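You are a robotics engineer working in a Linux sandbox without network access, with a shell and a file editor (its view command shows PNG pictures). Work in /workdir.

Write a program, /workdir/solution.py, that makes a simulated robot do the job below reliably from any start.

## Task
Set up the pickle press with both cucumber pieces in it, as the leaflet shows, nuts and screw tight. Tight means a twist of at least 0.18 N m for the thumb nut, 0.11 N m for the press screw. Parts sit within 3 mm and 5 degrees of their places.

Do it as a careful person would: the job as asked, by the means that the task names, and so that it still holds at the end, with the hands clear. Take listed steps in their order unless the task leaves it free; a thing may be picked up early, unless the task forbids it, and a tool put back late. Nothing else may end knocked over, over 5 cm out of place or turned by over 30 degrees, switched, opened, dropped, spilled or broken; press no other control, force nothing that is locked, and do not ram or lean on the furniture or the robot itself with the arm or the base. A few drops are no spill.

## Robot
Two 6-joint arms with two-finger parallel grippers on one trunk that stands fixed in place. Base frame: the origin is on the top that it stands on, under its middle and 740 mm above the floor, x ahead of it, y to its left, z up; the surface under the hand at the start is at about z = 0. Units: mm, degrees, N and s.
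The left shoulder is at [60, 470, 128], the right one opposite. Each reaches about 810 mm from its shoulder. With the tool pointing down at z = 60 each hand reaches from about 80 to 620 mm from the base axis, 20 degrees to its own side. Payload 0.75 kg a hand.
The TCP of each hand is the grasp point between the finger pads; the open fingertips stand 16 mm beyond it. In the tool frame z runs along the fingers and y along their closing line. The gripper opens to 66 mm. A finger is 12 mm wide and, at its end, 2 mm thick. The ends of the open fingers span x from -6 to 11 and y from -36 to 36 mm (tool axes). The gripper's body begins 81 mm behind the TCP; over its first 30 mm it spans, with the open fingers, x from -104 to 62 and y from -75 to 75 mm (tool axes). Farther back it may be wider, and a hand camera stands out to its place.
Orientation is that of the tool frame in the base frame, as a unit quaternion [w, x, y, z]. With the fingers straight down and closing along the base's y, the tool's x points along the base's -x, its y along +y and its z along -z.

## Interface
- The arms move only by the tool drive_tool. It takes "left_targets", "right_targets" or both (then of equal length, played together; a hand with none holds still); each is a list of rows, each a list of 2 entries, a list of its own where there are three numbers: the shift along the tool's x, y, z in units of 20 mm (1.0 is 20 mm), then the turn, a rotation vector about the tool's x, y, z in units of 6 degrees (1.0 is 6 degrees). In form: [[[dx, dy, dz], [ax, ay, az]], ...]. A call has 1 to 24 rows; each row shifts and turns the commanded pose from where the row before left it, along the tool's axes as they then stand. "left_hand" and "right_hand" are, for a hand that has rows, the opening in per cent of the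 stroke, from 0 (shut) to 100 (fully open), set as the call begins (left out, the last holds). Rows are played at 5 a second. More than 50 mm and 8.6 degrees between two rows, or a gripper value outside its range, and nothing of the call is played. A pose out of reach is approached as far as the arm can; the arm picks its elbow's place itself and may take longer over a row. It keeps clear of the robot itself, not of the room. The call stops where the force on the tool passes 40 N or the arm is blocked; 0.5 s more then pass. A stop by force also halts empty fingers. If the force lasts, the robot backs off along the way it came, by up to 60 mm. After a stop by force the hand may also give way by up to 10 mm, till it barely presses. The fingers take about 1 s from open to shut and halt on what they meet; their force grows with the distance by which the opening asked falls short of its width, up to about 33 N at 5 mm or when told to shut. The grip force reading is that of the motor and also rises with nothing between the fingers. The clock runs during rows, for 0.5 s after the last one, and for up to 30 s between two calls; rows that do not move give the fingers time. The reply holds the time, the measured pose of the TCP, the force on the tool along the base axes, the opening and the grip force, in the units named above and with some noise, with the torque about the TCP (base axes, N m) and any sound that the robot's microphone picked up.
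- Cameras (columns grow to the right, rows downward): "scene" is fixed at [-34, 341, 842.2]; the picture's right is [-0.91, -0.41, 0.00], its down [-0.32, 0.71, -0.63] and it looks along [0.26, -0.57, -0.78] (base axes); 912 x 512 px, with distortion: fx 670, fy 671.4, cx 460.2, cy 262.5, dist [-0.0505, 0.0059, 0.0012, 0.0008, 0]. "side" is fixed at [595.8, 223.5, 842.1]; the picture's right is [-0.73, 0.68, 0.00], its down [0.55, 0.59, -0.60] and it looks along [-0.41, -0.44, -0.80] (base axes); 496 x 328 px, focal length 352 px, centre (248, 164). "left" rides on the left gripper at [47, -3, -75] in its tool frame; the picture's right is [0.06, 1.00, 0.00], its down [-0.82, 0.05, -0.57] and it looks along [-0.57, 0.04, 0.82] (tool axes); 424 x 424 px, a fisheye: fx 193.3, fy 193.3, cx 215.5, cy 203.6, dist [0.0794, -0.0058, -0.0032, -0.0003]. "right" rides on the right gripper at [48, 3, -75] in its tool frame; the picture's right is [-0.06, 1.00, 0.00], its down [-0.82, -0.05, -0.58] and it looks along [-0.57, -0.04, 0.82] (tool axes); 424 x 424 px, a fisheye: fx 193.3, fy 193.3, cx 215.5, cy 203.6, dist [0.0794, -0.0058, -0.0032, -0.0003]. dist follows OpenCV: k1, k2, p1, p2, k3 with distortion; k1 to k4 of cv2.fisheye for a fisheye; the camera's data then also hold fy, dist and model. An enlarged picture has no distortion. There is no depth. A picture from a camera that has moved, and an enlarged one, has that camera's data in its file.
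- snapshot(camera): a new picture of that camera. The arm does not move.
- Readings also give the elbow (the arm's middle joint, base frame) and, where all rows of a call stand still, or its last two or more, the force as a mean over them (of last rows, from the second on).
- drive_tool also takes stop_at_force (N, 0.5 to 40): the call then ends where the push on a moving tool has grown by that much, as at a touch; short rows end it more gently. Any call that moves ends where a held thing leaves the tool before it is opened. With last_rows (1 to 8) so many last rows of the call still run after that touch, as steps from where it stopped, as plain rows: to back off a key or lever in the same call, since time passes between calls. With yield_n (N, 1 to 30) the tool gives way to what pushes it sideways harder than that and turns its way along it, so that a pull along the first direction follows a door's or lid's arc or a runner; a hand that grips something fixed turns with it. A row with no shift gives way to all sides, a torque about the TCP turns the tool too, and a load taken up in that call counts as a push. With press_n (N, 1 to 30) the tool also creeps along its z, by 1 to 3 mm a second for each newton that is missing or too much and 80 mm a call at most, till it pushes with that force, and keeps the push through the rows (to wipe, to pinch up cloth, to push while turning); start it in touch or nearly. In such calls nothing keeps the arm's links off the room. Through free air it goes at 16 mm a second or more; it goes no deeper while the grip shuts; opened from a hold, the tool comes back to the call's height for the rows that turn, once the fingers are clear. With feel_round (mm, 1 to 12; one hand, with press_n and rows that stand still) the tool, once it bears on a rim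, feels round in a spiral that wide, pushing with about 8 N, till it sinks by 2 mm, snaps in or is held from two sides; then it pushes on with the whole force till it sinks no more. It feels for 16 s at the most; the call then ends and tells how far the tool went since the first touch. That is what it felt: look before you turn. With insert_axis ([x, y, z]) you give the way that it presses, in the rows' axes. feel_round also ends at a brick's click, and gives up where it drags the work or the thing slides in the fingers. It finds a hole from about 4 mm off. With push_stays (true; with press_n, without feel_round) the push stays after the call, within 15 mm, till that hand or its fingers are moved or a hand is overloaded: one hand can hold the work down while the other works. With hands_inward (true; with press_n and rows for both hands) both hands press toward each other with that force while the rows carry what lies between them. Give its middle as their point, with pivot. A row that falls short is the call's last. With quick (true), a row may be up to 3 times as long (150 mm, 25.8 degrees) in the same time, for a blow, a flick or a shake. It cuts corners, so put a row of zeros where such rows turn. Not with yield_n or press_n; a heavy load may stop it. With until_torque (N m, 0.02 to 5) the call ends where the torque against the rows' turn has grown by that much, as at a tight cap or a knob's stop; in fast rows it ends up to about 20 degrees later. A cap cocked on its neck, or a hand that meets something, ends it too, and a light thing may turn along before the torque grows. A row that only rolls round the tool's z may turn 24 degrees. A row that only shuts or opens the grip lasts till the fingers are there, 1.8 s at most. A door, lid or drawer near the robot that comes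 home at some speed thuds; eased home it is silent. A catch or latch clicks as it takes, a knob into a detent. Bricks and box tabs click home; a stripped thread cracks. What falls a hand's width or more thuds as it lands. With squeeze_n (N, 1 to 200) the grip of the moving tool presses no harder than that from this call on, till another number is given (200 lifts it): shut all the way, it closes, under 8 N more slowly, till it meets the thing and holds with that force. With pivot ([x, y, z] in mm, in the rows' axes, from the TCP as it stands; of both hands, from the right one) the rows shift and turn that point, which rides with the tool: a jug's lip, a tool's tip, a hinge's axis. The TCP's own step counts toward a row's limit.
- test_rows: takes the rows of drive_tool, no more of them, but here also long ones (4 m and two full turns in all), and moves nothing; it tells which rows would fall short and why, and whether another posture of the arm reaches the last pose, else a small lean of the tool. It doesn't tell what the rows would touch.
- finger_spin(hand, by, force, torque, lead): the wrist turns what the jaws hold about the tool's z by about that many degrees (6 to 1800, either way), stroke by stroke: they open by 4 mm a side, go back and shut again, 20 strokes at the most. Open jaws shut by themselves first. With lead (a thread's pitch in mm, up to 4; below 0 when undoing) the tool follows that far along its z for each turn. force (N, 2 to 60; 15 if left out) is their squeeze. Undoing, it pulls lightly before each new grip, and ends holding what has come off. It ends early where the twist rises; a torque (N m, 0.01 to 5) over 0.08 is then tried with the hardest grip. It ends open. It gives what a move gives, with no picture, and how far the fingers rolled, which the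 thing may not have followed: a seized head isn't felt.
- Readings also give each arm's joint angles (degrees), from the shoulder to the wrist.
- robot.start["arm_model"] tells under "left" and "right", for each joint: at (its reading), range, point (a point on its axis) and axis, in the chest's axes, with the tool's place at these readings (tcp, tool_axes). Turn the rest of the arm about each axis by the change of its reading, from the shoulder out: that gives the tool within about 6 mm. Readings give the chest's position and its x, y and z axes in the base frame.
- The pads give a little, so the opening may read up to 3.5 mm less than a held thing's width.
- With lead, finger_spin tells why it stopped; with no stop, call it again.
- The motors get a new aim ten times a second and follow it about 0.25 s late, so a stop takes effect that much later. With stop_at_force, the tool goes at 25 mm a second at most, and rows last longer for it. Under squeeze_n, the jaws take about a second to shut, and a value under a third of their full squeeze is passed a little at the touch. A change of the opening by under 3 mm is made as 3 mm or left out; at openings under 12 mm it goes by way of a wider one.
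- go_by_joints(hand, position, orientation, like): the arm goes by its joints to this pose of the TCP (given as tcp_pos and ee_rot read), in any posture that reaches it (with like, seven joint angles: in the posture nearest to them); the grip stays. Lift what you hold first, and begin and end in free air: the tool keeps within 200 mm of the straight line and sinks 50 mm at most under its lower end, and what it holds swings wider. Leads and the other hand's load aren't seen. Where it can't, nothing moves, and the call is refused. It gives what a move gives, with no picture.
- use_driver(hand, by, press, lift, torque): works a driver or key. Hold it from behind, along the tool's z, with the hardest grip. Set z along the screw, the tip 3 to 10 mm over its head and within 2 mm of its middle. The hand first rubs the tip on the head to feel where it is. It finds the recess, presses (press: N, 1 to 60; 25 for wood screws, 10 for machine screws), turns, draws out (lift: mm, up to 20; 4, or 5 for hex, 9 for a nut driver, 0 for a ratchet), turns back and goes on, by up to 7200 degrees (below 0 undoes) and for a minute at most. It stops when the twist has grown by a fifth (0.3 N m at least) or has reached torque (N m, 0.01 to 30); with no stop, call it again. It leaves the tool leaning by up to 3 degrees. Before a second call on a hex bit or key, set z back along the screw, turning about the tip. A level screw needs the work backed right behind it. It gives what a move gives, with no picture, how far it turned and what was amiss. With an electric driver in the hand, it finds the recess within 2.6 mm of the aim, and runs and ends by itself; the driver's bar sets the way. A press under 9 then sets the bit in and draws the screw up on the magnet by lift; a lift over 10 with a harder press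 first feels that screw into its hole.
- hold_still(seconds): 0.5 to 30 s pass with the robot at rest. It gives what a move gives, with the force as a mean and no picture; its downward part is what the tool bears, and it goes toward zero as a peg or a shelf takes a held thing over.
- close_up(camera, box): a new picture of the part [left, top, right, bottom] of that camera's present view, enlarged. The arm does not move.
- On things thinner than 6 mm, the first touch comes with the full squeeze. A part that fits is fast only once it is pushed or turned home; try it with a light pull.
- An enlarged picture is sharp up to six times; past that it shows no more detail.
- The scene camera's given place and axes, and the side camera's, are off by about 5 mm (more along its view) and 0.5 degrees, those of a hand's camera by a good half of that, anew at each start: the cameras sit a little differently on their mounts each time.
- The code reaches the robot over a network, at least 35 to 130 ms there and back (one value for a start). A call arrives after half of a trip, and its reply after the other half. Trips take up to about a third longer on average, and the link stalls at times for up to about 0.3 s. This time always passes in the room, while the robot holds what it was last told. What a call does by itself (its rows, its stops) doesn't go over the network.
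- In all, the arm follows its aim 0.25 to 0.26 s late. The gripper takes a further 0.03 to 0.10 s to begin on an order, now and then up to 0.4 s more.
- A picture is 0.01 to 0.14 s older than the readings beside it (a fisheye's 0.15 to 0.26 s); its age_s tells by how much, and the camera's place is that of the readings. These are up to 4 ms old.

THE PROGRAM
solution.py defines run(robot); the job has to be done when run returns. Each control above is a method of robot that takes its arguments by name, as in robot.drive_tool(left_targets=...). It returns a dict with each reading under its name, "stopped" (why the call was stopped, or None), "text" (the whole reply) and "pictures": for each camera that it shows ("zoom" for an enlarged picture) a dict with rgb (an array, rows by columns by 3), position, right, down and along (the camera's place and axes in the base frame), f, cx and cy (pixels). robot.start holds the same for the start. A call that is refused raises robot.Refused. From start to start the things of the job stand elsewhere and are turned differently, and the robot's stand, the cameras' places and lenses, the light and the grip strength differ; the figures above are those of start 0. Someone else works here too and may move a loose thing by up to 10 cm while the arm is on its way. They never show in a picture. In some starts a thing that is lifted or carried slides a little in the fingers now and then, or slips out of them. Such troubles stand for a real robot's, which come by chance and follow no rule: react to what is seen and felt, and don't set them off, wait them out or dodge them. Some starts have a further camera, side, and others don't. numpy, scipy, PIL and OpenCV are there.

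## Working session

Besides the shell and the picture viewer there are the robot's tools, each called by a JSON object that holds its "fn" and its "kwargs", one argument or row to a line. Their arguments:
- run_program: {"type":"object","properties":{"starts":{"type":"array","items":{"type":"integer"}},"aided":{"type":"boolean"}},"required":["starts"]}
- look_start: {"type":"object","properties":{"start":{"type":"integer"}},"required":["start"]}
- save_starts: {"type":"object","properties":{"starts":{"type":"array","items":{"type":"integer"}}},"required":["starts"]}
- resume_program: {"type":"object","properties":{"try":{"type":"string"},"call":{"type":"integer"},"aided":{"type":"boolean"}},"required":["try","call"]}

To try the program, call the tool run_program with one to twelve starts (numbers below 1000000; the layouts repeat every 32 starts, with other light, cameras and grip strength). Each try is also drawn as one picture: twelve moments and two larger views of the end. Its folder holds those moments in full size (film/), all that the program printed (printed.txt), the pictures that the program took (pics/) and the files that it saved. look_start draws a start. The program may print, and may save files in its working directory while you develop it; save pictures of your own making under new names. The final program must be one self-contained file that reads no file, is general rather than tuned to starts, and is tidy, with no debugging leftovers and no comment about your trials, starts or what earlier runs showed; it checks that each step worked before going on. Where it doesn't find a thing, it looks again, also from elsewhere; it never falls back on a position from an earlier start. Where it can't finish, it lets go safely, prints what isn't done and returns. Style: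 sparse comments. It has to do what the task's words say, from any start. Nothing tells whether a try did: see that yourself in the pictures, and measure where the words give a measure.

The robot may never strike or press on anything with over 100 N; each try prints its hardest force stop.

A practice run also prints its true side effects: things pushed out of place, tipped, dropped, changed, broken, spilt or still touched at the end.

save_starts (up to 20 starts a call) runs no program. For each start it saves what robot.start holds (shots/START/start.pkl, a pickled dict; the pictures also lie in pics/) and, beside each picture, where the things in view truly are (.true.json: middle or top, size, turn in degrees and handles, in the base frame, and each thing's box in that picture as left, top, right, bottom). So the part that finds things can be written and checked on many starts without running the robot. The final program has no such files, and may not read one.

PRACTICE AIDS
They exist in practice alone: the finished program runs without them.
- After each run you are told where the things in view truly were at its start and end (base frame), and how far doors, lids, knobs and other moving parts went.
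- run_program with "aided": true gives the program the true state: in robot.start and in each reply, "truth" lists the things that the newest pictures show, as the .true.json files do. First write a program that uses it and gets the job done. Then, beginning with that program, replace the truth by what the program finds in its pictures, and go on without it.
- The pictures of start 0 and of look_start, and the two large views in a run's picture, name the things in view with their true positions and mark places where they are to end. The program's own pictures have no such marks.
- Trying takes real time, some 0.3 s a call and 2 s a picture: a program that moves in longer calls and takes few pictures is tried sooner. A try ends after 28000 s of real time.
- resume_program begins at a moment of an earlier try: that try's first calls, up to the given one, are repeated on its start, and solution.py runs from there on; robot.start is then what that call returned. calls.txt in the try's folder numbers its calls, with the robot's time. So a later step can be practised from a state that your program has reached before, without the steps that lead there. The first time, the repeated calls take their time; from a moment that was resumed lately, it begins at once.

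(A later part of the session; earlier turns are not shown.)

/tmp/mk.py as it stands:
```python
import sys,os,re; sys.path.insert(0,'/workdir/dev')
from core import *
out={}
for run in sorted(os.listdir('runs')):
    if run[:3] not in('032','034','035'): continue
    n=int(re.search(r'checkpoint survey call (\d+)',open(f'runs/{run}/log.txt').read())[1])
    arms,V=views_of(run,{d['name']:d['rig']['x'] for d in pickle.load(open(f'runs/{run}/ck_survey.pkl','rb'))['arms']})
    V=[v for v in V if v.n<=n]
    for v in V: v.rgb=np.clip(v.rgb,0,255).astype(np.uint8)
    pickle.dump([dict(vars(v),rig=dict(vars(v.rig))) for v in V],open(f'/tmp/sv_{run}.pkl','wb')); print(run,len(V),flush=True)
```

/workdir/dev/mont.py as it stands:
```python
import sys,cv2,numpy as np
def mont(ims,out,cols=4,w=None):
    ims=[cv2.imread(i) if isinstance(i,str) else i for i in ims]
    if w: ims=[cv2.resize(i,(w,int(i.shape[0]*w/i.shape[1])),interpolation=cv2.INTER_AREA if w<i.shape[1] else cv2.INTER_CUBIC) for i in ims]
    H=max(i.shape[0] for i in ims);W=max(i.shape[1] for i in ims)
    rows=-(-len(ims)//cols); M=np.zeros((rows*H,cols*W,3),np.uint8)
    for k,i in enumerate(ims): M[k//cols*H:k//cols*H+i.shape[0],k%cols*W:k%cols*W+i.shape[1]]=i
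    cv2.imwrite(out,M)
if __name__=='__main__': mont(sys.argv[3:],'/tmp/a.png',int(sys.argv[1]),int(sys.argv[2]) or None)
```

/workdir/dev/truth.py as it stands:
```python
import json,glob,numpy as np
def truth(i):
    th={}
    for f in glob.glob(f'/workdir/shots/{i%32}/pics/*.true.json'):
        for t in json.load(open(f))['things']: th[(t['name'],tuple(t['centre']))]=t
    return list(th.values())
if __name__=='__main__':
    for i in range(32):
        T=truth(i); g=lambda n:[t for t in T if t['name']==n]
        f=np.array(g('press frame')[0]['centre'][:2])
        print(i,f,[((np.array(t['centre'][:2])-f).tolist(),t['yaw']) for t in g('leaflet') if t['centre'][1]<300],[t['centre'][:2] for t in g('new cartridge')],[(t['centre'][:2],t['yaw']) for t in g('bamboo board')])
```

{"fn": "run_program", "kwargs": {
  "starts": [111,112,113,114,115,116,117,118,119,120,121,122]
}}

```text
start 111: the program ran to its end; ended at 855 s after 522 calls; force stops 0; side effects: none; picture: runs/046_start111/film.png
truly, at the start (base frame, mm): enamel dish middle [389.0, 186.0, 25.0], turned -94.0 degrees; cucumber piece middle [107.0, 119.0, 15.0], turned -88.0 degrees; cucumber piece middle [317.0, 166.0, 15.0], turned -78.0 degrees; drop lid middle [366.0, -263.0, 15.0], turned -87.0 degrees; yoke bar middle [245.0, -52.0, 8.0], turned -90.0 degrees; thumb nut middle [168.0, -65.0, 8.0], turned -74.0 degrees; thumb nut middle [99.0, -282.0, 8.0], turned 149.0 degrees; press screw middle [339.0, -407.0, 21.0], turned 142.0 degrees; screw stand middle [250.0, -248.0, 11.0], turned -90.0 degrees; bamboo board middle [225.0, 137.0, 5.0], turned -72.0 degrees; press frame middle [345.0, -70.0, 62.0], turned -90.0 degrees; leaflet middle [567.0, -19.0, 133.0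], turned -89.0 degrees; new cartridge middle [285.0, 350.0, 38.0], turned 90.0 degrees; lock knob middle [305.0, 520.0, 159.0], turned -90.0 degrees; sealing collar middle [305.0, 520.0, 116.0], turned -90.0 degrees; filter housing middle [305.0, 520.0, 87.0], turned 90.0 degrees
truly, at the end (base frame, mm): enamel dish middle [346.0, -58.0, 47.0], turned -89.0 degrees; cucumber piece middle [369.0, -59.0, 41.0], turned -89.0 degrees; cucumber piece middle [325.0, -56.0, 41.0], turned -91.0 degrees; drop lid middle [346.0, -58.0, 71.0], turned -89.0 degrees; yoke bar middle [347.0, -58.0, 100.0], turned -89.0 degrees; thumb nut middle [344.0, 31.0, 116.0], turned -81.0 degrees; thumb nut middle [348.0, -149.0, 116.0], turned 95.0 degrees; press screw middle [347.0, -58.0, 117.0], turned -165.0 degrees; lock knob middle [305.0, 520.0, 159.0], turned -90.0 degrees; filter housing middle [305.0, 520.0, 87.0], turned 90.0 degrees; new cartridge middle [285.0, 350.0, 38.0], turned 90.0 degrees; stained cartridge middle [305.0, 520.0, 70.0], turned 90.0 degrees; screw stand middle [250.0, -248.0, 11.0], turned -90.0 degrees; leaflet middle [563.0, 550.0, 133.0], turned -90.0 degrees; bamboo board middle [225.0, 137.0, 5.0], turned -72.0 degrees; press frame middle [346.0, -59.0, 62.0], turned -89.0 degrees

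start 112: the program ran to its end; ended at 798 s after 487 calls; force stops 0; side effects: none; picture: runs/046_start112/film.png
truly, at the start (base frame, mm): enamel dish middle [371.0, 94.0, 25.0], turned -100.0 degrees; cucumber piece middle [150.0, 34.0, 15.0], turned -177.0 degrees; cucumber piece middle [87.0, 261.0, 15.0], turned -174.0 degrees; drop lid middle [380.0, -459.0, 15.0], turned 46.0 degrees; yoke bar middle [241.0, -134.0, 8.0], turned -87.0 degrees; thumb nut middle [278.0, -452.0, 8.0], turned -131.0 degrees; thumb nut middle [149.0, -90.0, 8.0], turned -112.0 degrees; press screw middle [354.0, -332.0, 21.0], turned -13.0 degrees; press frame middle [345.0, -120.0, 62.0], turned -90.0 degrees; bamboo board middle [199.0, 132.0, 5.0], turned -81.0 degrees; new cartridge middle [285.0, 300.0, 38.0], turned 90.0 degrees; leaflet middle [564.0, -119.0, 133.0], turned -90.0 degrees; screw stand middle [250.0, -298.0, 11.0], turned -90.0 degrees; sealing collar middle [305.0, 470.0, 116.0], turned -90.0 degrees; filter housing middle [305.0, 470.0, 87.0], turned 90.0 degrees; stained cartridge middle [305.0, 470.0, 70.0], turned 90.0 degrees
truly, at the end (base frame, mm): enamel dish middle [334.0, -123.0, 47.0], turned -86.0 degrees; cucumber piece middle [357.0, -120.0, 41.0], turned -86.0 degrees; cucumber piece middle [310.0, -123.0, 41.0], turned -85.0 degrees; drop lid middle [334.0, -123.0, 71.0], turned 94.0 degrees; yoke bar middle [334.0, -122.0, 100.0], turned -86.0 degrees; thumb nut middle [341.0, -213.0, 116.0], turned -135.0 degrees; thumb nut middle [327.0, -33.0, 116.0], turned -161.0 degrees; press screw middle [334.0, -122.0, 117.0], turned -161.0 degrees; filter housing middle [305.0, 470.0, 87.0], turned 90.0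 degrees; stained cartridge middle [305.0, 470.0, 70.0], turned 90.0 degrees; new cartridge middle [285.0, 300.0, 38.0], turned 90.0 degrees; screw stand middle [250.0, -298.0, 11.0], turned -90.0 degrees; leaflet middle [564.0, 500.0, 133.0], turned -90.0 degrees; press frame middle [334.0, -123.0, 62.0], turned -86.0 degrees; bamboo board middle [199.0, 132.0, 5.0], turned -81.0 degrees; leaflet middle [564.0, -119.0, 133.0], turned -90.0 degrees

start 113: the program ran to its end; ended at 721 s after 445 calls; force stops 0; side effects: none; picture: runs/046_start113/film.png
truly, at the start (base frame, mm): enamel dish middle [367.0, 168.0, 25.0], turned -104.0 degrees; cucumber piece middle [145.0, -5.0, 15.0], turned -60.0 degrees; cucumber piece middle [102.0, 187.0, 15.0], turned -115.0 degrees; drop lid middle [465.0, -397.0, 15.0], turned 146.0 degrees; yoke bar middle [50.0, -222.0, 8.0], turned -175.0 degrees; thumb nut middle [218.0, -2.0, 8.0], turned -7.0 degrees; thumb nut middle [159.0, -99.0, 8.0], turned 132.0 degrees; press screw middle [281.0, -278.0, 21.0], turned 67.0 degrees; press frame middle [345.0, -120.0, 62.0], turned -90.0 degrees; bamboo board middle [225.0, 95.0, 5.0], turned -90.0 degrees; new cartridge middle [285.0, 300.0, 38.0], turned 90.0 degrees; screw stand middle [257.0, -318.0, 11.0], turned -86.0 degrees; leaflet middle [559.0, -68.0, 133.0], turned -91.0 degrees; lock knob middle [305.0, 470.0, 159.0], turned -90.0 degrees; sealing collar middle [305.0, 470.0, 116.0], turned -90.0 degrees; filter housing middle [305.0, 470.0, 87.0], turned 90.0 degrees
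truly, at the end (base frame, mm): enamel dish middle [328.0, -125.0, 47.0], turned -85.0 degrees; cucumber piece middle [307.0, -123.0, 41.0], turned -85.0 degrees; cucumber piece middle [351.0, -113.0, 41.0], turned -85.0 degrees; drop lid middle [328.0, -125.0, 71.0], turned 95.0 degrees; yoke bar middle [329.0, -125.0, 100.0], turned 95.0 degrees; thumb nut middle [336.0, -215.0, 116.0], turned -65.0 degrees; thumb nut middle [320.0, -36.0, 116.0], turned 123.0 degrees; press screw middle [329.0, -125.0, 117.0], turned -141.0 degrees; filter housing middle [305.0, 470.0, 87.0], turned 90.0 degrees; stained cartridge middle [305.0, 470.0, 70.0], turned 90.0 degrees; new cartridge middle [285.0, 300.0, 38.0], turned 90.0 degrees; screw stand middle [257.0, -318.0, 11.0], turned -86.0 degrees; leaflet middle [564.0, 500.0, 133.0], turned -90.0 degrees; press frame middle [328.0, -126.0, 62.0], turned -85.0 degrees; steel tray middle [285.0, 660.0, 14.0], turned -90.0 degrees; bamboo board middle [225.0, 95.0, 5.0], turned -90.0 degrees

start 114: the program ran to its end; ended at 788 s after 516 calls; force stops 0; side effects: none; picture: runs/046_start114/film.png
truly, at the start (base frame, mm): enamel dish middle [418.0, 191.0, 25.0], turned -99.0 degrees; cucumber piece middle [105.0, -57.0, 15.0], turned -82.0 degrees; cucumber piece middle [281.0, 178.0, 21.0], turned -104.0 degrees; drop lid middle [411.0, -386.0, 15.0], turned -121.0 degrees; yoke bar middle [282.0, -23.0, 8.0], turned -94.0 degrees; thumb nut middle [242.0, -184.0, 8.0], turned 24.0 degrees; thumb nut middle [274.0, -355.0, 8.0], turned -163.0 degrees; press screw middle [177.0, -244.0, 21.0], turned -92.0 degrees; screw stand middle [300.0, -248.0, 11.0], turned -90.0 degrees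; bamboo board middle [251.0, 185.0, 5.0], turned -104.0 degrees; press frame middle [395.0, -70.0, 62.0], turned -90.0 degrees; new cartridge middle [335.0, 350.0, 38.0], turned 90.0 degrees; leaflet middle [589.0, -37.0, 133.0], turned -89.0 degrees; lock knob middle [355.0, 520.0, 159.0], turned -90.0 degrees; sealing collar middle [355.0, 520.0, 116.0], turned -90.0 degrees; filter housing middle [355.0, 520.0, 87.0], turned 90.0 degrees
truly, at the end (base frame, mm): enamel dish middle [397.0, -81.0, 47.0], turned -94.0 degrees; cucumber piece middle [373.0, -78.0, 41.0], turned -94.0 degrees; cucumber piece middle [422.0, -76.0, 41.0], turned -94.0 degrees; drop lid middle [398.0, -81.0, 71.0], turned -94.0 degrees; yoke bar middle [398.0, -81.0, 100.0], turned -94.0 degrees; thumb nut middle [391.0, -171.0, 116.0], turned -13.0 degrees; thumb nut middle [403.0, 9.0, 116.0], turned -163.0 degrees; press screw middle [398.0, -81.0, 117.0], turned -61.0 degrees; lock knob middle [355.0, 520.0, 159.0], turned -90.0 degrees; filter housing middle [355.0, 520.0, 87.0], turned 90.0 degrees; new cartridge middle [335.0, 350.0, 38.0], turned 90.0 degrees; stained cartridge middle [355.0, 520.0, 70.0], turned 90.0 degrees; screw stand middle [300.0, -248.0, 11.0], turned -90.0 degrees; bamboo board middle [251.0, 186.0, 5.0], turned -104.0 degrees; leaflet middle [614.0, 550.0, 133.0], turned -90.0 degrees; press frame middle [397.0, -81.0, 62.0], turned -94.0 degrees

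start 115: the program ran to its end; ended at 804 s after 495 calls; force stops 0; side effects: none; picture: runs/046_start115/film.png
truly, at the start (base frame, mm): enamel dish middle [425.0, 179.0, 25.0], turned -28.0 degrees; cucumber piece middle [145.0, -124.0, 15.0], turned 110.0 degrees; cucumber piece middle [105.0, 152.0, 21.0], turned 119.0 degrees; drop lid middle [385.0, -280.0, 15.0], turned 96.0 degrees; yoke bar middle [229.0, -59.0, 8.0], turned -99.0 degrees; thumb nut middle [131.0, -331.0, 8.0], turned -131.0 degrees; thumb nut middle [259.0, -361.0, 8.0], turned 80.0 degrees; press screw middle [228.0, -273.0, 16.0], turned 178.0 degrees; screw stand middle [287.0, -246.0, 11.0], turned -63.0 degrees; press frame middle [345.0, -70.0, 62.0], turned -90.0 degrees; leaflet middle [563.0, -120.0, 133.0], turned -88.0 degrees; bamboo board middle [149.0, 138.0, 5.0], turned -58.0 degrees; new cartridge middle [285.0, 350.0, 38.0], turned 90.0 degrees; sealing collar middle [305.0, 520.0, 116.0], turned -90.0 degrees; filter housing middle [305.0, 520.0, 87.0], turned 90.0 degrees; stained cartridge middle [305.0, 520.0, 70.0], turned 90.0 degrees
truly, at the end (base frame, mm): enamel dish middle [346.0, -71.0, 47.0], turned -92.0 degrees; cucumber piece middle [371.0, -71.0, 41.0], turned 88.0 degrees; cucumber piece middle [322.0, -65.0, 41.0], turned -92.0 degrees; drop lid middle [347.0, -70.0, 71.0], turned 87.0 degrees; yoke bar middle [348.0, -71.0, 100.0], turned -93.0 degrees; thumb nut middle [351.0, 19.0, 116.0], turned -96.0 degrees; thumb nut middle [343.0, -161.0, 116.0], turned 67.0 degrees; press screw middle [348.0, -71.0, 117.0], turned -82.0 degrees; filter housing middle [305.0, 520.0, 87.0], turned 90.0 degrees; new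 cartridge middle [285.0, 350.0, 38.0], turned 90.0 degrees; screw stand middle [287.0, -246.0, 11.0], turned -63.0 degrees; leaflet middle [564.0, 550.0, 133.0], turned -90.0 degrees; leaflet middle [563.0, -120.0, 133.0], turned -88.0 degrees; bamboo board middle [148.0, 138.0, 5.0], turned -58.0 degrees; press frame middle [347.0, -71.0, 62.0], turned -92.0 degrees

start 116: the program ran to its end; ended at 731 s after 457 calls; force stops 0; side effects: none; picture: runs/046_start116/film.png
truly, at the start (base frame, mm): enamel dish middle [437.0, 248.0, 25.0], turned -13.0 degrees; cucumber piece middle [187.0, 299.0, 15.0], turned 11.0 degrees; cucumber piece middle [119.0, 61.0, 15.0], turned -92.0 degrees; drop lid middle [422.0, -343.0, 15.0], turned -3.0 degrees; yoke bar middle [277.0, -32.0, 8.0], turned -82.0 degrees; thumb nut middle [198.0, -341.0, 8.0], turned -155.0 degrees; thumb nut middle [151.0, -251.0, 8.0], turned 76.0 degrees; press screw middle [148.0, -46.0, 21.0], turned 166.0 degrees; press frame middle [395.0, -70.0, 62.0], turned -90.0 degrees; bamboo board middle [252.0, 168.0, 5.0], turned -52.0 degrees; screw stand middle [300.0, -248.0, 11.0], turned -90.0 degrees; new cartridge middle [335.0, 350.0, 38.0], turned 90.0 degrees; leaflet middle [602.0, -59.0, 133.0], turned -89.0 degrees; lock knob middle [355.0, 520.0, 159.0], turned -90.0 degrees; sealing collar middle [355.0, 520.0, 116.0], turned -90.0 degrees; filter housing middle [355.0, 520.0, 87.0], turned 90.0 degrees
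truly, at the end (base frame, mm): enamel dish middle [401.0, -43.0, 47.0], turned -89.0 degrees; cucumber piece middle [424.0, -38.0, 41.0], turned -89.0 degrees; cucumber piece middle [382.0, -43.0, 41.0], turned -88.0 degrees; drop lid middle [401.0, -44.0, 71.0], turned 91.0 degrees; yoke bar middle [401.0, -44.0, 100.0], turned -89.0 degrees; thumb nut middle [403.0, -133.0, 116.0], turned -171.0 degrees; thumb nut middle [400.0, 47.0, 116.0], turned 60.0 degrees; press screw middle [401.0, -44.0, 117.0], turned -165.0 degrees; lock knob middle [355.0, 520.0, 159.0], turned -90.0 degrees; filter housing middle [355.0, 520.0, 87.0], turned 90.0 degrees; new cartridge middle [335.0, 350.0, 38.0], turned 90.0 degrees; stained cartridge middle [355.0, 520.0, 70.0], turned 90.0 degrees; screw stand middle [300.0, -248.0, 11.0], turned -90.0 degrees; bamboo board middle [252.0, 168.0, 5.0], turned -52.0 degrees; leaflet middle [614.0, 550.0, 133.0], turned -90.0 degrees; steel tray middle [335.0, 710.0, 14.0], turned -90.0 degrees

start 117: the program ran to its end; ended at 926 s after 567 calls; force stops 0; side effects: none; picture: runs/046_start117/film.png
truly, at the start (base frame, mm): enamel dish middle [352.0, 137.0, 25.0], turned -89.0 degrees; cucumber piece middle [74.0, 211.0, 15.0], turned -80.0 degrees; cucumber piece middle [256.0, 180.0, 21.0], turned 88.0 degrees; drop lid middle [317.0, -396.0, 15.0], turned 78.0 degrees; yoke bar middle [135.0, -47.0, 8.0], turned 87.0 degrees; thumb nut middle [94.0, -290.0, 8.0], turned -1.0 degrees; thumb nut middle [231.0, -405.0, 8.0], turned 73.0 degrees; press screw middle [111.0, -203.0, 21.0], turned 172.0 degrees; bamboo board middle [226.0, 144.0, 5.0], turned -89.0 degrees; press frame middle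 [345.0, -70.0, 62.0], turned -90.0 degrees; leaflet middle [548.0, -14.0, 133.0], turned -84.0 degrees; new cartridge middle [285.0, 350.0, 38.0], turned 90.0 degrees; screw stand middle [250.0, -248.0, 11.0], turned -90.0 degrees; lock knob middle [305.0, 520.0, 159.0], turned -90.0 degrees; sealing collar middle [305.0, 520.0, 116.0], turned -90.0 degrees; filter housing middle [305.0, 520.0, 87.0], turned 90.0 degrees
truly, at the end (base frame, mm): enamel dish middle [346.0, -55.0, 47.0], turned -87.0 degrees; cucumber piece middle [370.0, -49.0, 41.0], turned -87.0 degrees; cucumber piece middle [327.0, -56.0, 41.0], turned 93.0 degrees; drop lid middle [346.0, -55.0, 71.0], turned 93.0 degrees; yoke bar middle [347.0, -54.0, 100.0], turned 93.0 degrees; thumb nut middle [342.0, 35.0, 116.0], turned 43.0 degrees; thumb nut middle [351.0, -145.0, 116.0], turned -164.0 degrees; press screw middle [347.0, -54.0, 117.0], turned -149.0 degrees; lock knob middle [305.0, 520.0, 159.0], turned -90.0 degrees; sealing collar middle [305.0, 520.0, 116.0], turned -90.0 degrees; filter housing middle [305.0, 520.0, 87.0], turned 90.0 degrees; stained cartridge middle [305.0, 520.0, 70.0], turned 90.0 degrees; new cartridge middle [285.0, 350.0, 38.0], turned 90.0 degrees; press frame middle [347.0, -55.0, 62.0], turned -87.0 degrees; bamboo board middle [226.0, 144.0, 4.0], turned -89.0 degrees; screw stand middle [250.0, -248.0, 11.0], turned -90.0 degrees

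start 118: the program ran to its end; ended at 873 s after 534 calls; force stops 0; side effects: none; picture: runs/046_start118/film.png
truly, at the start (base frame, mm): enamel dish middle [416.0, 164.0, 25.0], turned 85.0 degrees; cucumber piece middle [144.0, 121.0, 15.0], turned -66.0 degrees; cucumber piece middle [243.0, -49.0, 15.0], turned -49.0 degrees; drop lid middle [283.0, -460.0, 15.0], turned 92.0 degrees; yoke bar middle [246.0, -317.0, 8.0], turned 180.0 degrees; thumb nut middle [447.0, -326.0, 8.0], turned -62.0 degrees; thumb nut middle [190.0, -244.0, 8.0], turned -156.0 degrees; press screw middle [403.0, -243.0, 21.0], turned 73.0 degrees; press frame middle [395.0, -70.0, 62.0], turned -90.0 degrees; bamboo board middle [275.0, 145.0, 5.0], turned -90.0 degrees; screw stand middle [300.0, -248.0, 11.0], turned -90.0 degrees; leaflet middle [592.0, -160.0, 133.0], turned -91.0 degrees; new cartridge middle [335.0, 350.0, 38.0], turned 90.0 degrees
truly, at the end (base frame, mm): enamel dish middle [394.0, -67.0, 47.0], turned 91.0 degrees; cucumber piece middle [376.0, -68.0, 41.0], turned -91.0 degrees; cucumber piece middle [418.0, -64.0, 41.0], turned -88.0 degrees; drop lid middle [394.0, -66.0, 71.0], turned 91.0 degrees; yoke bar middle [394.0, -67.0, 100.0], turned -89.0 degrees; thumb nut middle [393.0, 22.0, 116.0], turned 147.0 degrees; thumb nut middle [395.0, -158.0, 116.0], turned -139.0 degrees; press screw middle [394.0, -67.0, 117.0], turned 119.0 degrees; lock knob middle [355.0, 520.0, 159.0], turned -90.0 degrees; filter housing middle [355.0, 520.0, 87.0], turned 90.0 degrees; new cartridge middle [335.0, 350.0, 38.0], turned 90.0 degrees; stained cartridge middle [355.0, 520.0, 70.0], turned 90.0 degrees; screw stand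 middle [300.0, -248.0, 11.0], turned -90.0 degrees; bamboo board middle [275.0, 145.0, 5.0], turned -90.0 degrees; leaflet middle [613.0, 550.0, 133.0], turned -90.0 degrees; leaflet middle [592.0, -160.0, 133.0], turned -91.0 degrees

start 119: the program ran to its end; ended at 803 s after 493 calls; force stops 0; side effects: none; picture: runs/046_start119/film.png
truly, at the start (base frame, mm): enamel dish middle [471.0, 177.0, 25.0], turned -86.0 degrees; cucumber piece middle [176.0, -42.0, 15.0], turned 143.0 degrees; cucumber piece middle [406.0, 170.0, 15.0], turned -80.0 degrees; drop lid middle [479.0, -443.0, 15.0], turned 155.0 degrees; yoke bar middle [272.0, -141.0, 8.0], turned -88.0 degrees; thumb nut middle [129.0, -353.0, 8.0], turned -141.0 degrees; thumb nut middle [147.0, -116.0, 8.0], turned 163.0 degrees; press screw middle [387.0, -306.0, 21.0], turned 171.0 degrees; bamboo board middle [321.0, 137.0, 5.0], turned -82.0 degrees; press frame middle [395.0, -120.0, 62.0], turned -90.0 degrees; screw stand middle [300.0, -298.0, 11.0], turned -90.0 degrees; new cartridge middle [335.0, 300.0, 38.0], turned 90.0 degrees; leaflet middle [614.0, -120.0, 133.0], turned -90.0 degrees; lock knob middle [355.0, 470.0, 159.0], turned -90.0 degrees; sealing collar middle [355.0, 470.0, 116.0], turned -90.0 degrees; filter housing middle [355.0, 470.0, 87.0], turned 90.0 degrees
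truly, at the end (base frame, mm): enamel dish middle [385.0, -124.0, 47.0], turned -90.0 degrees; cucumber piece middle [409.0, -124.0, 41.0], turned 90.0 degrees; cucumber piece middle [363.0, -120.0, 41.0], turned -90.0 degrees; drop lid middle [385.0, -124.0, 71.0], turned -90.0 degrees; yoke bar middle [384.0, -126.0, 100.0], turned -90.0 degrees; thumb nut middle [384.0, -35.0, 116.0], turned 145.0 degrees; thumb nut middle [384.0, -215.0, 116.0], turned 107.0 degrees; press screw middle [384.0, -126.0, 117.0], turned -171.0 degrees; lock knob middle [355.0, 470.0, 159.0], turned -90.0 degrees; filter housing middle [355.0, 470.0, 87.0], turned 90.0 degrees; stained cartridge middle [355.0, 470.0, 70.0], turned 90.0 degrees; new cartridge middle [335.0, 300.0, 38.0], turned 90.0 degrees; screw stand middle [300.0, -298.0, 11.0], turned -90.0 degrees; bamboo board middle [321.0, 137.0, 5.0], turned -82.0 degrees; leaflet middle [614.0, 500.0, 133.0], turned -90.0 degrees; press frame middle [384.0, -125.0, 62.0], turned -90.0 degrees

start 120: the program ran to its end; ended at 771 s after 457 calls; force stops 0; side effects: none; picture: runs/046_start120/film.png
truly, at the start (base frame, mm): enamel dish middle [470.0, 185.0, 25.0], turned 2.0 degrees; cucumber piece middle [154.0, 39.0, 15.0], turned 114.0 degrees; cucumber piece middle [443.0, 51.0, 15.0], turned -28.0 degrees; drop lid middle [433.0, -372.0, 15.0], turned 123.0 degrees; yoke bar middle [272.0, -104.0, 8.0], turned -91.0 degrees; thumb nut middle [143.0, -237.0, 8.0], turned -111.0 degrees; thumb nut middle [218.0, -379.0, 8.0], turned -35.0 degrees; press screw middle [146.0, -113.0, 21.0], turned -1.0 degrees; press frame middle [395.0, -120.0, 62.0], turned -90.0 degrees; screw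 stand middle [300.0, -298.0, 11.0], turned -90.0 degrees; bamboo board middle [275.0, 95.0, 5.0], turned -90.0 degrees; leaflet middle [614.0, -120.0, 133.0], turned -90.0 degrees; new cartridge middle [335.0, 300.0, 38.0], turned 90.0 degrees
truly, at the end (base frame, mm): enamel dish middle [384.0, -119.0, 47.0], turned -89.0 degrees; cucumber piece middle [363.0, -120.0, 41.0], turned 92.0 degrees; cucumber piece middle [409.0, -114.0, 41.0], turned -89.0 degrees; drop lid middle [385.0, -121.0, 71.0], turned 91.0 degrees; yoke bar middle [384.0, -121.0, 100.0], turned -89.0 degrees; thumb nut middle [387.0, -210.0, 116.0], turned -156.0 degrees; thumb nut middle [383.0, -30.0, 116.0], turned -150.0 degrees; press screw middle [384.0, -121.0, 117.0], turned -62.0 degrees; lock knob middle [355.0, 470.0, 159.0], turned -90.0 degrees; filter housing middle [355.0, 470.0, 87.0], turned 90.0 degrees; stained cartridge middle [355.0, 470.0, 70.0], turned 90.0 degrees; new cartridge middle [335.0, 300.0, 38.0], turned 90.0 degrees; screw stand middle [300.0, -298.0, 11.0], turned -90.0 degrees; leaflet middle [614.0, 500.0, 133.0], turned -90.0 degrees; steel tray middle [335.0, 660.0, 14.0], turned -90.0 degrees; press frame middle [385.0, -120.0, 62.0], turned -89.0 degrees

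start 121: the program ran to its end; ended at 805 s after 500 calls; force stops 0; side effects: none; picture: runs/046_start121/film.png
truly, at the start (base frame, mm): enamel dish middle [354.0, 156.0, 25.0], turned 80.0 degrees; cucumber piece middle [108.0, 209.0, 15.0], turned -46.0 degrees; cucumber piece middle [223.0, 79.0, 21.0], turned -87.0 degrees; drop lid middle [373.0, -272.0, 15.0], turned -65.0 degrees; yoke bar middle [140.0, -90.0, 8.0], turned 55.0 degrees; thumb nut middle [100.0, -242.0, 8.0], turned 67.0 degrees; thumb nut middle [349.0, -390.0, 8.0], turned 30.0 degrees; press screw middle [168.0, -323.0, 21.0], turned -66.0 degrees; press frame middle [345.0, -70.0, 62.0], turned -90.0 degrees; bamboo board middle [192.0, 78.0, 5.0], turned -87.0 degrees; leaflet middle [571.0, -91.0, 133.0], turned -90.0 degrees; screw stand middle [250.0, -248.0, 11.0], turned -90.0 degrees; new cartridge middle [285.0, 350.0, 38.0], turned 90.0 degrees
truly, at the end (base frame, mm): enamel dish middle [346.0, -69.0, 47.0], turned 91.0 degrees; cucumber piece middle [369.0, -64.0, 41.0], turned -89.0 degrees; cucumber piece middle [325.0, -69.0, 41.0], turned -89.0 degrees; drop lid middle [347.0, -69.0, 71.0], turned -89.0 degrees; yoke bar middle [347.0, -69.0, 100.0], turned 91.0 degrees; thumb nut middle [345.0, 20.0, 116.0], turned 101.0 degrees; thumb nut middle [348.0, -160.0, 116.0], turned 64.0 degrees; press screw middle [347.0, -69.0, 117.0], turned -152.0 degrees; lock knob middle [305.0, 520.0, 159.0], turned -90.0 degrees; filter housing middle [305.0, 520.0, 87.0], turned 90.0 degrees; new cartridge middle [285.0, 350.0, 38.0], turned 90.0 degrees; stained cartridge middle [305.0, 520.0, 70.0], turned 90.0 degrees; screw stand middle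 [250.0, -248.0, 11.0], turned -90.0 degrees; leaflet middle [564.0, 550.0, 133.0], turned -90.0 degrees; press frame middle [347.0, -70.0, 62.0], turned -89.0 degrees; steel tray middle [285.0, 710.0, 14.0], turned -90.0 degrees

start 122: the program ran to its end; ended at 695 s after 439 calls; force stops 0; side effects: none; picture: runs/046_start122/film.png
truly, at the start (base frame, mm): enamel dish middle [425.0, 135.0, 25.0], turned -141.0 degrees; cucumber piece middle [195.0, 208.0, 15.0], turned 148.0 degrees; cucumber piece middle [171.0, -54.0, 21.0], turned -114.0 degrees; drop lid middle [178.0, -330.0, 15.0], turned 5.0 degrees; yoke bar middle [283.0, -125.0, 8.0], turned 94.0 degrees; thumb nut middle [171.0, -187.0, 8.0], turned 167.0 degrees; thumb nut middle [371.0, -364.0, 8.0], turned 142.0 degrees; press screw middle [389.0, -481.0, 21.0], turned 105.0 degrees; screw stand middle [300.0, -298.0, 11.0], turned -90.0 degrees; bamboo board middle [156.0, -14.0, 5.0], turned -114.0 degrees; press frame middle [395.0, -120.0, 62.0], turned -90.0 degrees; new cartridge middle [335.0, 300.0, 38.0], turned 90.0 degrees; leaflet middle [614.0, -120.0, 133.0], turned -90.0 degrees
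truly, at the end (base frame, mm): enamel dish middle [387.0, -123.0, 47.0], turned 89.0 degrees; cucumber piece middle [410.0, -123.0, 41.0], turned 89.0 degrees; cucumber piece middle [365.0, -121.0, 41.0], turned -90.0 degrees; drop lid middle [387.0, -124.0, 71.0], turned -91.0 degrees; yoke bar middle [387.0, -123.0, 100.0], turned 89.0 degrees; thumb nut middle [386.0, -212.0, 116.0], turned 111.0 degrees; thumb nut middle [388.0, -32.0, 116.0], turned 177.0 degrees; press screw middle [387.0, -123.0, 117.0], turned -66.0 degrees; lock knob middle [355.0, 470.0, 159.0], turned -90.0 degrees; filter housing middle [355.0, 470.0, 87.0], turned 90.0 degrees; stained cartridge middle [355.0, 470.0, 70.0], turned 90.0 degrees; new cartridge middle [335.0, 300.0, 38.0], turned 90.0 degrees; screw stand middle [300.0, -298.0, 11.0], turned -90.0 degrees; leaflet middle [614.0, 500.0, 133.0], turned -90.0 degrees; steel tray middle [335.0, 660.0, 14.0], turned -90.0 degrees; press frame middle [387.0, -122.0, 62.0], turned -91.0 degrees
```

```bash
cd /workdir && for r in runs/046_*; do echo "== $r $(cat $r/printed.txt | tail -2 | tr '\n' ' ')"; grep -E "TIGHTEN|!!|STOPPED|REFUSED|FIND_FRAME|DRAG|leant|PLAN none" $r/log.txt | cut -c1-170; done
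```

```text
== runs/046_start111 
[ 162.4] !! pick Retry  1445
[ 177.4] !! pick Retry  1450
[ 486.8] STOPPED drive_tool stopped in row 21 (right hand): the torque grew by the amount asked; the commanded pose is now the measured one
[ 509.4]   TIGHTEN #303 True q5 26 M 0.38 lag 1.71 w 26.0
[ 660.8] STOPPED drive_tool stopped in row 20 (left hand): the torque grew by the amount asked; the commanded pose is now the measured one
[ 685.9]   TIGHTEN #417 True q5 24 M 0.36 lag 1.82 w 26.0
[ 729.2]   FIND_FRAME #443 frame [344.76 -54.01  -0.18] h92.4 t0.3 s0.83/164
[ 830.7] STOPPED drive_tool stopped in row 12 (right hand): the torque grew by the amount asked; the commanded pose is now the measured one
[ 845.5]   TIGHTEN #515 True q5 7 M 0.44 lag 1.99 w 40.7
== runs/046_start112 
[ 193.4] STOPPED drive_tool stopped in row 9 (left hand): the held thing left the tool; the commanded pose is now the measured one
[ 465.4] STOPPED drive_tool stopped in row 19 (right hand): the torque grew by the amount asked; the commanded pose is now the measured one
[ 478.6]   TIGHTEN #281 True q5 5 M 0.37 lag 1.72 w 26.2
[ 486.7]   FIND_FRAME #288 frame [ 336.18 -121.58   -0.82] h94.8 t0.2 s0.96/189
[ 501.2] STOPPED drive_tool stopped in row 1 (right hand): the held thing left the tool; the commanded pose is now the measured one
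[ 627.0] STOPPED drive_tool stopped in row 21 (right hand): the torque grew by the amount asked; the commanded pose is now the measured one
[ 655.5]   TIGHTEN #398 True q5 36 M 0.4 lag 1.58 w 26.2
[ 777.6] STOPPED drive_tool stopped in row 13 (right hand): the torque grew by the amount asked; the commanded pose is now the measured one
[ 788.6]   TIGHTEN #480 True q5 7 M 0.44 lag 2.05 w 40.6
== runs/046_start113 
[ 178.6]   FIND_FRAME #99 frame [ 349.99 -124.9    -0.88] h89.2 t0.3 s0.79/164
[ 274.5] STOPPED drive_tool stopped in row 5 (right hand): the held thing left the tool; the commanded pose is now the measured one
[ 452.1] STOPPED drive_tool stopped in row 20 (right hand): the torque grew by the amount asked; the commanded pose is now the measured one
[ 464.9]   TIGHTEN #284 True q5 11 M 0.3 lag 1.59 w 25.9
[ 472.2]   FIND_FRAME #291 frame [ 332.59 -128.04   -0.24] h95.1 t0.0 s0.96/193
[ 587.1] STOPPED drive_tool stopped in row 19 (right hand): the torque grew by the amount asked; the commanded pose is now the measured one
[ 599.4]   TIGHTEN #365 True q5 7 M 0.38 lag 1.88 w 26.2
[ 699.7] STOPPED drive_tool stopped in row 12 (right hand): the torque grew by the amount asked; the commanded pose is now the measured one
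[ 712.3]   TIGHTEN #438 True q5 11 M 0.45 lag 2.23 w 40.3
== runs/046_start114 
[ 407.0] STOPPED drive_tool stopped in row 20 (right hand): the torque grew by the amount asked; the commanded pose is now the measured one
[ 428.3]   TIGHTEN #267 True q5 19 M 0.38 lag 1.48 w 25.9
[ 520.9] STOPPED drive_tool stopped in row 4 (left hand): the torque grew by the amount asked; the commanded pose is now the measured one
[ 556.1]   TIGHTEN #368 False q5 61 M 0.03 lag 0.35 w 27.0
[ 636.2] STOPPED drive_tool stopped in row 8 (left hand): the torque grew by the amount asked; the commanded pose is now the measured one
[ 650.8]   TIGHTEN #425 True q5 9 M 0.4 lag 1.66 w 25.9
[ 763.1] STOPPED drive_tool stopped in row 13 (right hand): the torque grew by the amount asked; the commanded pose is now the measured one
[ 779.6]   TIGHTEN #509 True q5 10 M 0.56 lag 2.27 w 39.8
== runs/046_start115 
[ 429.3] STOPPED drive_tool stopped in row 20 (right hand): the torque grew by the amount asked; the commanded pose is now the measured one
[ 444.2]   TIGHTEN #274 True q5 14 M 0.33 lag 1.81 w 25.8
[ 610.9] STOPPED drive_tool stopped in row 20 (left hand): the torque grew by the amount asked; the commanded pose is now the measured one
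[ 624.0] STOPPED drive_tool stopped in row 3 (left hand): the torque grew by the amount asked; the commanded pose is now the measured one
[ 639.0]   TIGHTEN #395 True q5 6 M 0.33 lag 1.63 w 25.8
[ 677.3]   FIND_FRAME #417 frame [342.84 -70.98   0.35] h87.8 t0.3 s0.84/169
[ 716.0]   FIND_FRAME #441 frame [343.54 -71.75  -0.05] h87.9 t0.3 s0.99/188
[ 782.2] STOPPED drive_tool stopped in row 12 (right hand): the torque grew by the amount asked; the commanded pose is now the measured one
[ 794.4]   TIGHTEN #488 True q5 9 M 0.38 lag 1.64 w 40.3
== runs/046_start116 
[ 404.5] STOPPED drive_tool stopped in row 19 (right hand): the torque grew by the amount asked; the commanded pose is now the measured one
[ 412.9]   TIGHTEN #255 True q5 3 M 0.4 lag 1.57 w 26.2
[ 580.9] STOPPED drive_tool stopped in row 24 (left hand): the torque grew by the amount asked; the commanded pose is now the measured one
[ 590.5]   TIGHTEN #361 True q5 2 M 0.36 lag 1.52 w 26.5
[ 710.2] STOPPED drive_tool stopped in row 13 (right hand): the torque grew by the amount asked; the commanded pose is now the measured one
[ 721.2]   TIGHTEN #450 True q5 10 M 0.49 lag 2.23 w 40.5
== runs/046_start117 
[ 358.9] STOPPED drive_tool stopped in row 5 (right hand): the held thing left the tool; the commanded pose is now the measured one
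[ 369.2] !! pick Retry  1450
[ 400.1] !! pick Retry  1450
[ 546.4] STOPPED drive_tool stopped in row 24 (right hand): the torque grew by the amount asked; the commanded pose is now the measured one
[ 558.1]   TIGHTEN #345 True q5 4 M 0.36 lag 1.91 w 26.4
[ 734.3] STOPPED drive_tool stopped in row 20 (left hand): the torque grew by the amount asked; the commanded pose is now the measured one
[ 749.8]   TIGHTEN #463 True q5 6 M 0.31 lag 1.62 w 25.9
[ 786.1]   FIND_FRAME #484 frame [348.12 -51.98  -0.43] h93.5 t0.2 s0.83/161
[ 884.9] STOPPED drive_tool stopped in row 13 (right hand): the torque grew by the amount asked; the commanded pose is now the measured one
[ 898.0]   TIGHTEN #552 True q5 12 M 0.48 lag 2.14 w 40.1
[ 926.0] !! find_frame Failed the press frame was not found again 1596
[ 926.0] !! check Failed the press frame was not found again 1596
== runs/046_start118 
[ 426.7] STOPPED drive_tool stopped in row 19 (right hand): the torque grew by the amount asked; the commanded pose is now the measured one
[ 438.6]   TIGHTEN #264 True q5 5 M 0.4 lag 1.48 w 25.9
[ 446.1]   FIND_FRAME #271 frame [397.75 -82.29   0.4 ] h86.3 t0.2 s0.80/157
[ 494.6] !! pick Retry  1478
[ 497.2] !! pick Retry  1445
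[ 548.5] STOPPED drive_tool stopped in row 21 (right hand): the held thing left the tool; the commanded pose is now the measured one
[ 703.2] STOPPED drive_tool stopped in row 18 (left hand): the torque grew by the amount asked; the commanded pose is now the measured one
[ 726.7]   TIGHTEN #440 True q5 19 M 0.33 lag 1.57 w 25.9
[ 735.2]   FIND_FRAME #447 frame [396.55 -70.09   1.02] h90.2 t0.3 s0.82/160
[ 850.0] STOPPED drive_tool stopped in row 14 (right hand): the torque grew by the amount asked; the commanded pose is now the measured one
[ 864.3]   TIGHTEN #527 True q5 8 M 0.55 lag 2.43 w 39.8
== runs/046_start119 
[ 107.8] !! pick Retry  1445
[ 446.8] STOPPED drive_tool stopped in row 19 (right hand): the torque grew by the amount asked; the commanded pose is now the measured one
[ 459.6]   TIGHTEN #273 True q5 5 M 0.39 lag 1.68 w 25.9
[ 618.0] STOPPED drive_tool stopped in row 23 (right hand): the torque grew by the amount asked; the commanded pose is now the measured one
[ 634.4]   TIGHTEN #390 True q5 17 M 0.37 lag 1.55 w 25.9
[ 687.2]   FIND_FRAME #423 frame [ 387.04 -122.63   -1.61] h90.7 t0.3 s0.94/143
[ 783.1] STOPPED drive_tool stopped in row 13 (right hand): the torque grew by the amount asked; the commanded pose is now the measured one
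[ 794.6]   TIGHTEN #486 True q5 8 M 0.55 lag 2.27 w 40.7
== runs/046_start120 
[ 172.9]   FIND_FRAME #88 frame [ 398.13 -123.72    0.58] h89.8 t0.2 s0.93/223
[ 472.8] STOPPED drive_tool stopped in row 3 (right hand): the torque grew by the amount asked; the commanded pose is now the measured one
[ 484.1]   TIGHTEN #282 True q5 1 M 0.36 lag 1.68 w 26.8
[ 615.2] STOPPED drive_tool stopped in row 21 (right hand): the torque grew by the amount asked; the commanded pose is now the measured one
[ 631.8]   TIGHTEN #368 True q5 15 M 0.3 lag 1.80 w 26.0
[ 749.1] STOPPED drive_tool stopped in row 13 (right hand): the torque grew by the amount asked; the commanded pose is now the measured one
[ 762.3]   TIGHTEN #450 True q5 12 M 0.42 lag 1.71 w 40.0
== runs/046_start121 
[ 234.0] STOPPED drive_tool stopped in row 5 (right hand): the held thing left the tool; the commanded pose is now the measured one
[ 293.9] STOPPED drive_tool stopped in row 6 (right hand): the held thing left the tool; the commanded pose is now the measured one
[ 462.2] STOPPED drive_tool stopped in row 20 (right hand): the torque grew by the amount asked; the commanded pose is now the measured one
[ 481.6]   TIGHTEN #301 True q5 21 M 0.37 lag 1.71 w 25.9
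[ 610.9] STOPPED drive_tool stopped in row 19 (left hand): the torque grew by the amount asked; the commanded pose is now the measured one
[ 630.4]   TIGHTEN #392 True q5 22 M 0.37 lag 1.59 w 25.9
[ 673.6]   FIND_FRAME #416 frame [347.88 -67.32   0.33] h90.3 t0.2 s0.82/163
[ 777.7] STOPPED drive_tool stopped in row 13 (right hand): the torque grew by the amount asked; the commanded pose is now the measured one
[ 795.6]   TIGHTEN #493 True q5 10 M 0.57 lag 2.40 w 39.6
== runs/046_start122 
[ 143.6] !! pick Retry  1445
[ 155.6] !! pick Retry  1465
[ 387.1] STOPPED drive_tool stopped in row 19 (right hand): the torque grew by the amount asked; the commanded pose is now the measured one
[ 399.9]   TIGHTEN #243 True q5 8 M 0.34 lag 1.81 w 26.5
[ 522.4] STOPPED drive_tool stopped in row 20 (right hand): the torque grew by the amount asked; the commanded pose is now the measured one
[ 539.9]   TIGHTEN #335 True q5 22 M 0.32 lag 1.56 w 25.9
[ 674.2] STOPPED drive_tool stopped in row 13 (right hand): the torque grew by the amount asked; the commanded pose is now the measured one
[ 686.9]   TIGHTEN #432 True q5 13 M 0.39 lag 1.76 w 40.0
```

View /workdir/runs/046_start116/film.png

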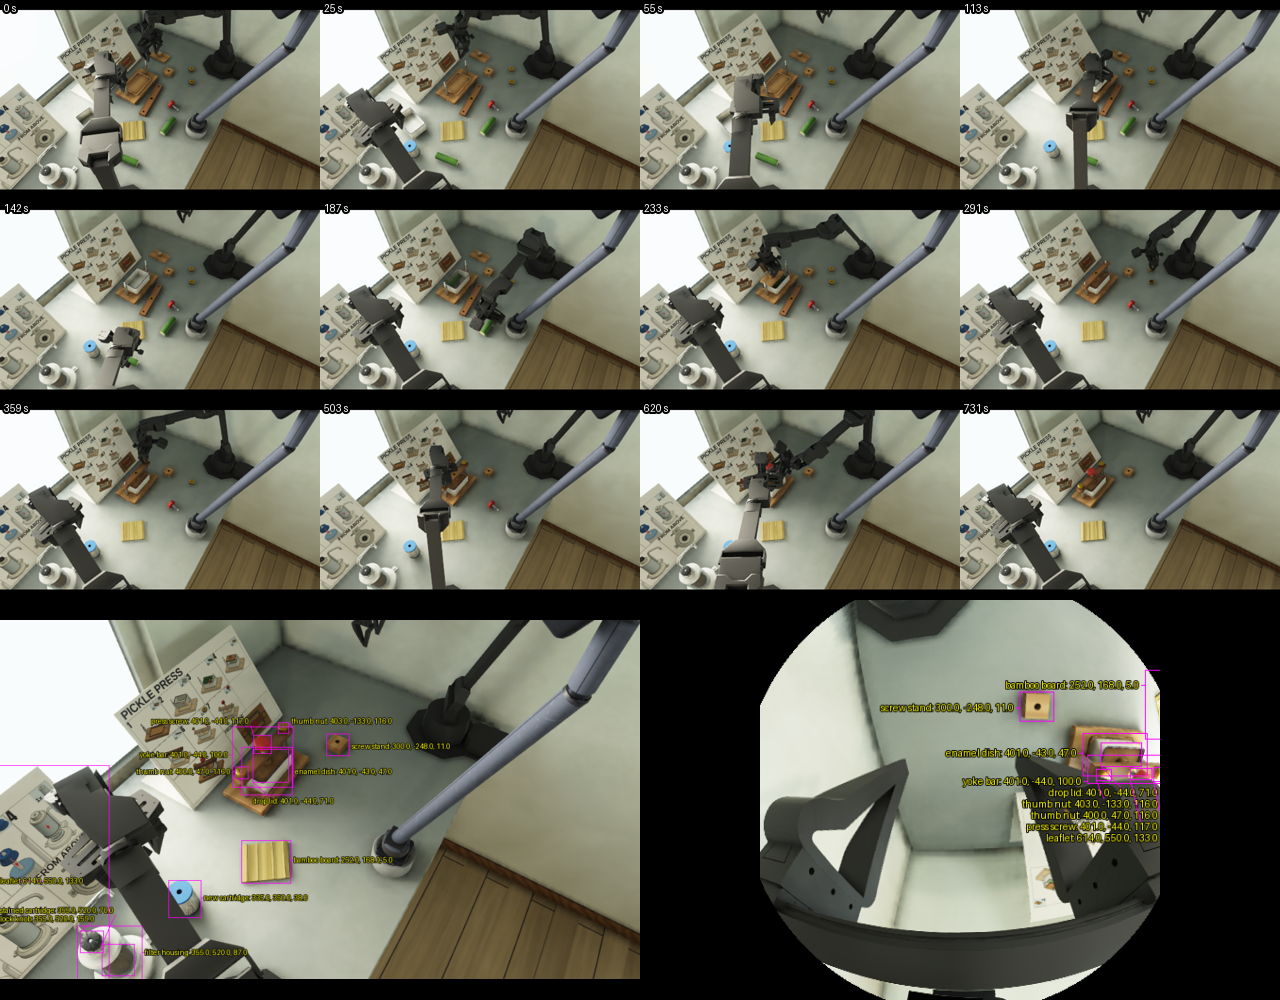

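```bash
cd /workdir && cat runs/046_start117/printed.txt; awk -F'[][]' '$2+0>860' runs/046_start117/log.txt | cut -c1-200 | tail -50; cat dev/core.py | head -80
```

```text
[ 862.2]   stroke False [348.58 -51.26 151.39] q5 162 M 0.01 w 40.1 F [ 0.3 -0.7  5.4]
[ 866.2]   refit #528 True screw [350.26 -49.58 143.33] h-179.4 t0.0 s0.74/23
[ 867.5]   settle [0.48 1.79 3.17] -> [0.92 0.93 0.67 0.35 0.13 0.01] 1 True
[ 875.3]   stroke False [348.26 -51.36 147.92] q5 161 M 0.03 w 40.8 F [0.8 0.  5.2]
[ 879.3]   refit #534 True screw [350.05 -49.6  139.85] h-34.4 t0.0 s0.58/18
[ 884.9] STOPPED drive_tool stopped in row 13 (right hand): the torque grew by the amount asked; the commanded pose is now the measured one
[ 884.9]   stroke True [349.05 -49.65 147.76] q5 -17 M -0.13 w 41.0 F [-2.6 -2.7  0.3]
[ 888.3]   refit #541 True screw [348.13 -51.62 138.06] h123.1 t0.0 s0.84/26
[ 898.0]   TIGHTEN #552 True q5 12 M 0.48 lag 2.14 w 40.1
[ 903.4]   refit #557 False frame [350.47 -52.56   1.58] h93.1 t0.5 s0.87/45
[ 903.4]   refit #557 False yoke [351.46 -51.11  91.97] h93.1 t0.5 s0.69/85
[ 906.3]   refit #559 True frame [344.8  -48.97   2.7 ] h93.4 t0.5 s0.68/95
[ 911.0]   refit #561 False frame [350.47 -52.56   1.58] h93.1 t0.5 s0.68/95
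[ 917.5]   refit #563 False frame [350.47 -52.56   1.58] h93.1 t0.5 s0.68/95
[ 921.6]   refit #565 True frame [345.23 -49.64   2.27] h93.8 t0.5 s0.51/81
[ 926.0]   refit #567 False frame [350.47 -52.56   1.58] h93.1 t0.5 s0.51/81
[ 926.0] !! find_frame Failed the press frame was not found again 1596
[ 926.0] !! check Failed the press frame was not found again 1596
[ 926.0] Traceback (most recent call last):
[ 926.0] wall 1289
import glob,pickle,sys,time
sys.path.insert(0,'/workdir/dev')
for _f in sorted(glob.glob('/workdir/src/*.py')): exec(compile(open(_f).read(),_f,'exec'))
from mont import mont
from truth import truth
np.set_printoptions(precision=2,suppress=True,linewidth=170)
SHO={'left':vec(60,470,128),'right':vec(60,-470,128)}
def tp(r,h): q=r[h+'_ee_rot']; return pose(r[h+'_tcp_pos'],Rotation.from_quat([*q[1:],q[0]]).as_matrix())
def load(run,rigs=None):
    d=pickle.load(open(f'/workdir/runs/{run}/rec.pkl','rb'))
    rigs=rigs or {h:Rig(SHO[h],inv(tp(d['start'],h))@camera_pose(d['start']['pictures'][h])) for h in SHO}
    V=[]
    for r in d['rec']:
        h=r['cam']; v=View(r['pic'],rigs[h],joints(SHO[h],tp(r['read'],h)),r['read'][h+'_gripper_width']) if h in SHO else View(r['pic'])
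        v.tag=r['tag']; v.cam=h; v.zoom=r['box'] is not None; V.append(v)
    return rigs,V
NAMES={'enamel dish':'dish','cucumber piece':'cucumber','drop lid':'lid','yoke bar':'yoke','thumb nut':'nut','press screw':'screw','bamboo board':'board','screw stand':'stand','press frame':'frame'}
def true_things(i):
    out=[]
    for t in truth(i):
        k=NAMES.get(t['name']); c=t['centre']
        if k=='cucumber': out.append(Thing(k,flat(*c,t['yaw'])@turn(y=90)))
        elif k=='screw': out.append(Thing(k,flat(*c,t['yaw'])@turn(y=-90)@shift(z=20)))
        elif k: out.append(Thing(k,flat(c[0],c[1],0,t['yaw'])))
    return out
def draw(v,things,up=1.0,mask=False):
    im=cv2.resize(np.clip(v.rgb,0,255).astype(np.uint8)[...,::-1],None,fx=up,fy=up,interpolation=cv2.INTER_CUBIC)
    for t in things:
        for g in t.edges(v.origin):
            if len(g[0]):
                for u in v.project(apply(t.T,g[0])):
                    if abs(u).max()<3000: cv2.circle(im,(int(((u[0]+.5)*up-.5)*8),int(((u[1]+.5)*up-.5)*8)),7,(255,0,255),-1,cv2.LINE_AA,3)
    if mask:
        m=cv2.resize(v.mask,im.shape[1::-1],interpolation=cv2.INTER_NEAREST); cv2.drawContours(im,cv2.findContours(m,cv2.RETR_LIST,cv2.CHAIN_APPROX_NONE)[0],-1,(0,255,255),1)
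    return im
def report(matches):
    import collections; D=collections.defaultdict(list)
    for m in matches:
        r=-misses(m)/m['scale']
        for k in set(m['group']): s=(m['group']==k); D[(m['thing'].kind,k)].append((r[s&m['found']],s.sum()))
    for k in sorted(D):
        r=np.concatenate([x[0] for x in D[k]]); n=sum(x[1] for x in D[k])
        if len(r): print(k[0],int(k[1]),f'{len(r)}/{n} out {np.median(r):.2f} mad {np.median(abs(r-np.median(r))):.2f}')
def tape(run):
    out=[]
    with open(f'/workdir/runs/{run}/tape.pkl','rb') as f:
        while True:
            try: out.append(pickle.load(f))
            except EOFError: return out
def views_of(run,X=None):
    """all hand views of a run, rebuilt from its tape"""
    Tp=tape(run); dec=lambda p:dict(p,rgb=cv2.imdecode(p['rgb'],1))
    import os; root,n0=run,0
    while os.path.exists(f'/workdir/runs/{root}/base.txt'):
        root,n=open(f'/workdir/runs/{root}/base.txt').read().split(); n0=n0 or int(n)
    s0=pickle.load(open(f'/workdir/runs/{root}/tape.pkl','rb'))[2]
    class R: start=dict(s0,pictures={c:dec(p) for c,p in s0['pictures'].items()})
    arms={h:Arm(R,h,Room()) for h in SHO}; V=[]
    if X is None:
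        try: X=pickle.load(open(f'/workdir/runs/{run}/rigs.pkl','rb'))
        except FileNotFoundError: X={}
    for h in X: arms[h].rig.x=np.array(X[h])
    for h in arms: arms[h].read(Tp[0][2])
    for n,(name,k,r) in enumerate([x for x in Tp[1:] if 'refused' not in x[2]],1+n0):
        if 'right_tcp_pos' in r:
            for h in arms:
                if h+'_targets' in k or k.get('hand')==h: arms[h].read(r)
        if name in('snapshot','close_up') and 'pictures' in r:
            h=k['camera']; p=dec(list(r['pictures'].values())[0]); a=arms.get(h)
            v=View(p,a.rig,a.q,a.width,a.gain if name=='close_up' else None) if a else View(p)
            if a: a.gain=v.gain
            v.n,v.cam,v.zoom=n,h,name=='close_up'; V.append(v)
    return arms,V
class Replay:
    """hands back a run's replies in order"""
    class Refused(Exception): pass
    def __init__(s,run):
        s.T=tape(run); s.n=0; s.start=s.dec(s.T[0][2])
    def dec(s,r): return dict(r,pictures={c:dict(p,rgb=cv2.imdecode(p['rgb'],1)) for c,p in r['pictures'].items()})
    def __getattr__(s,name):
```

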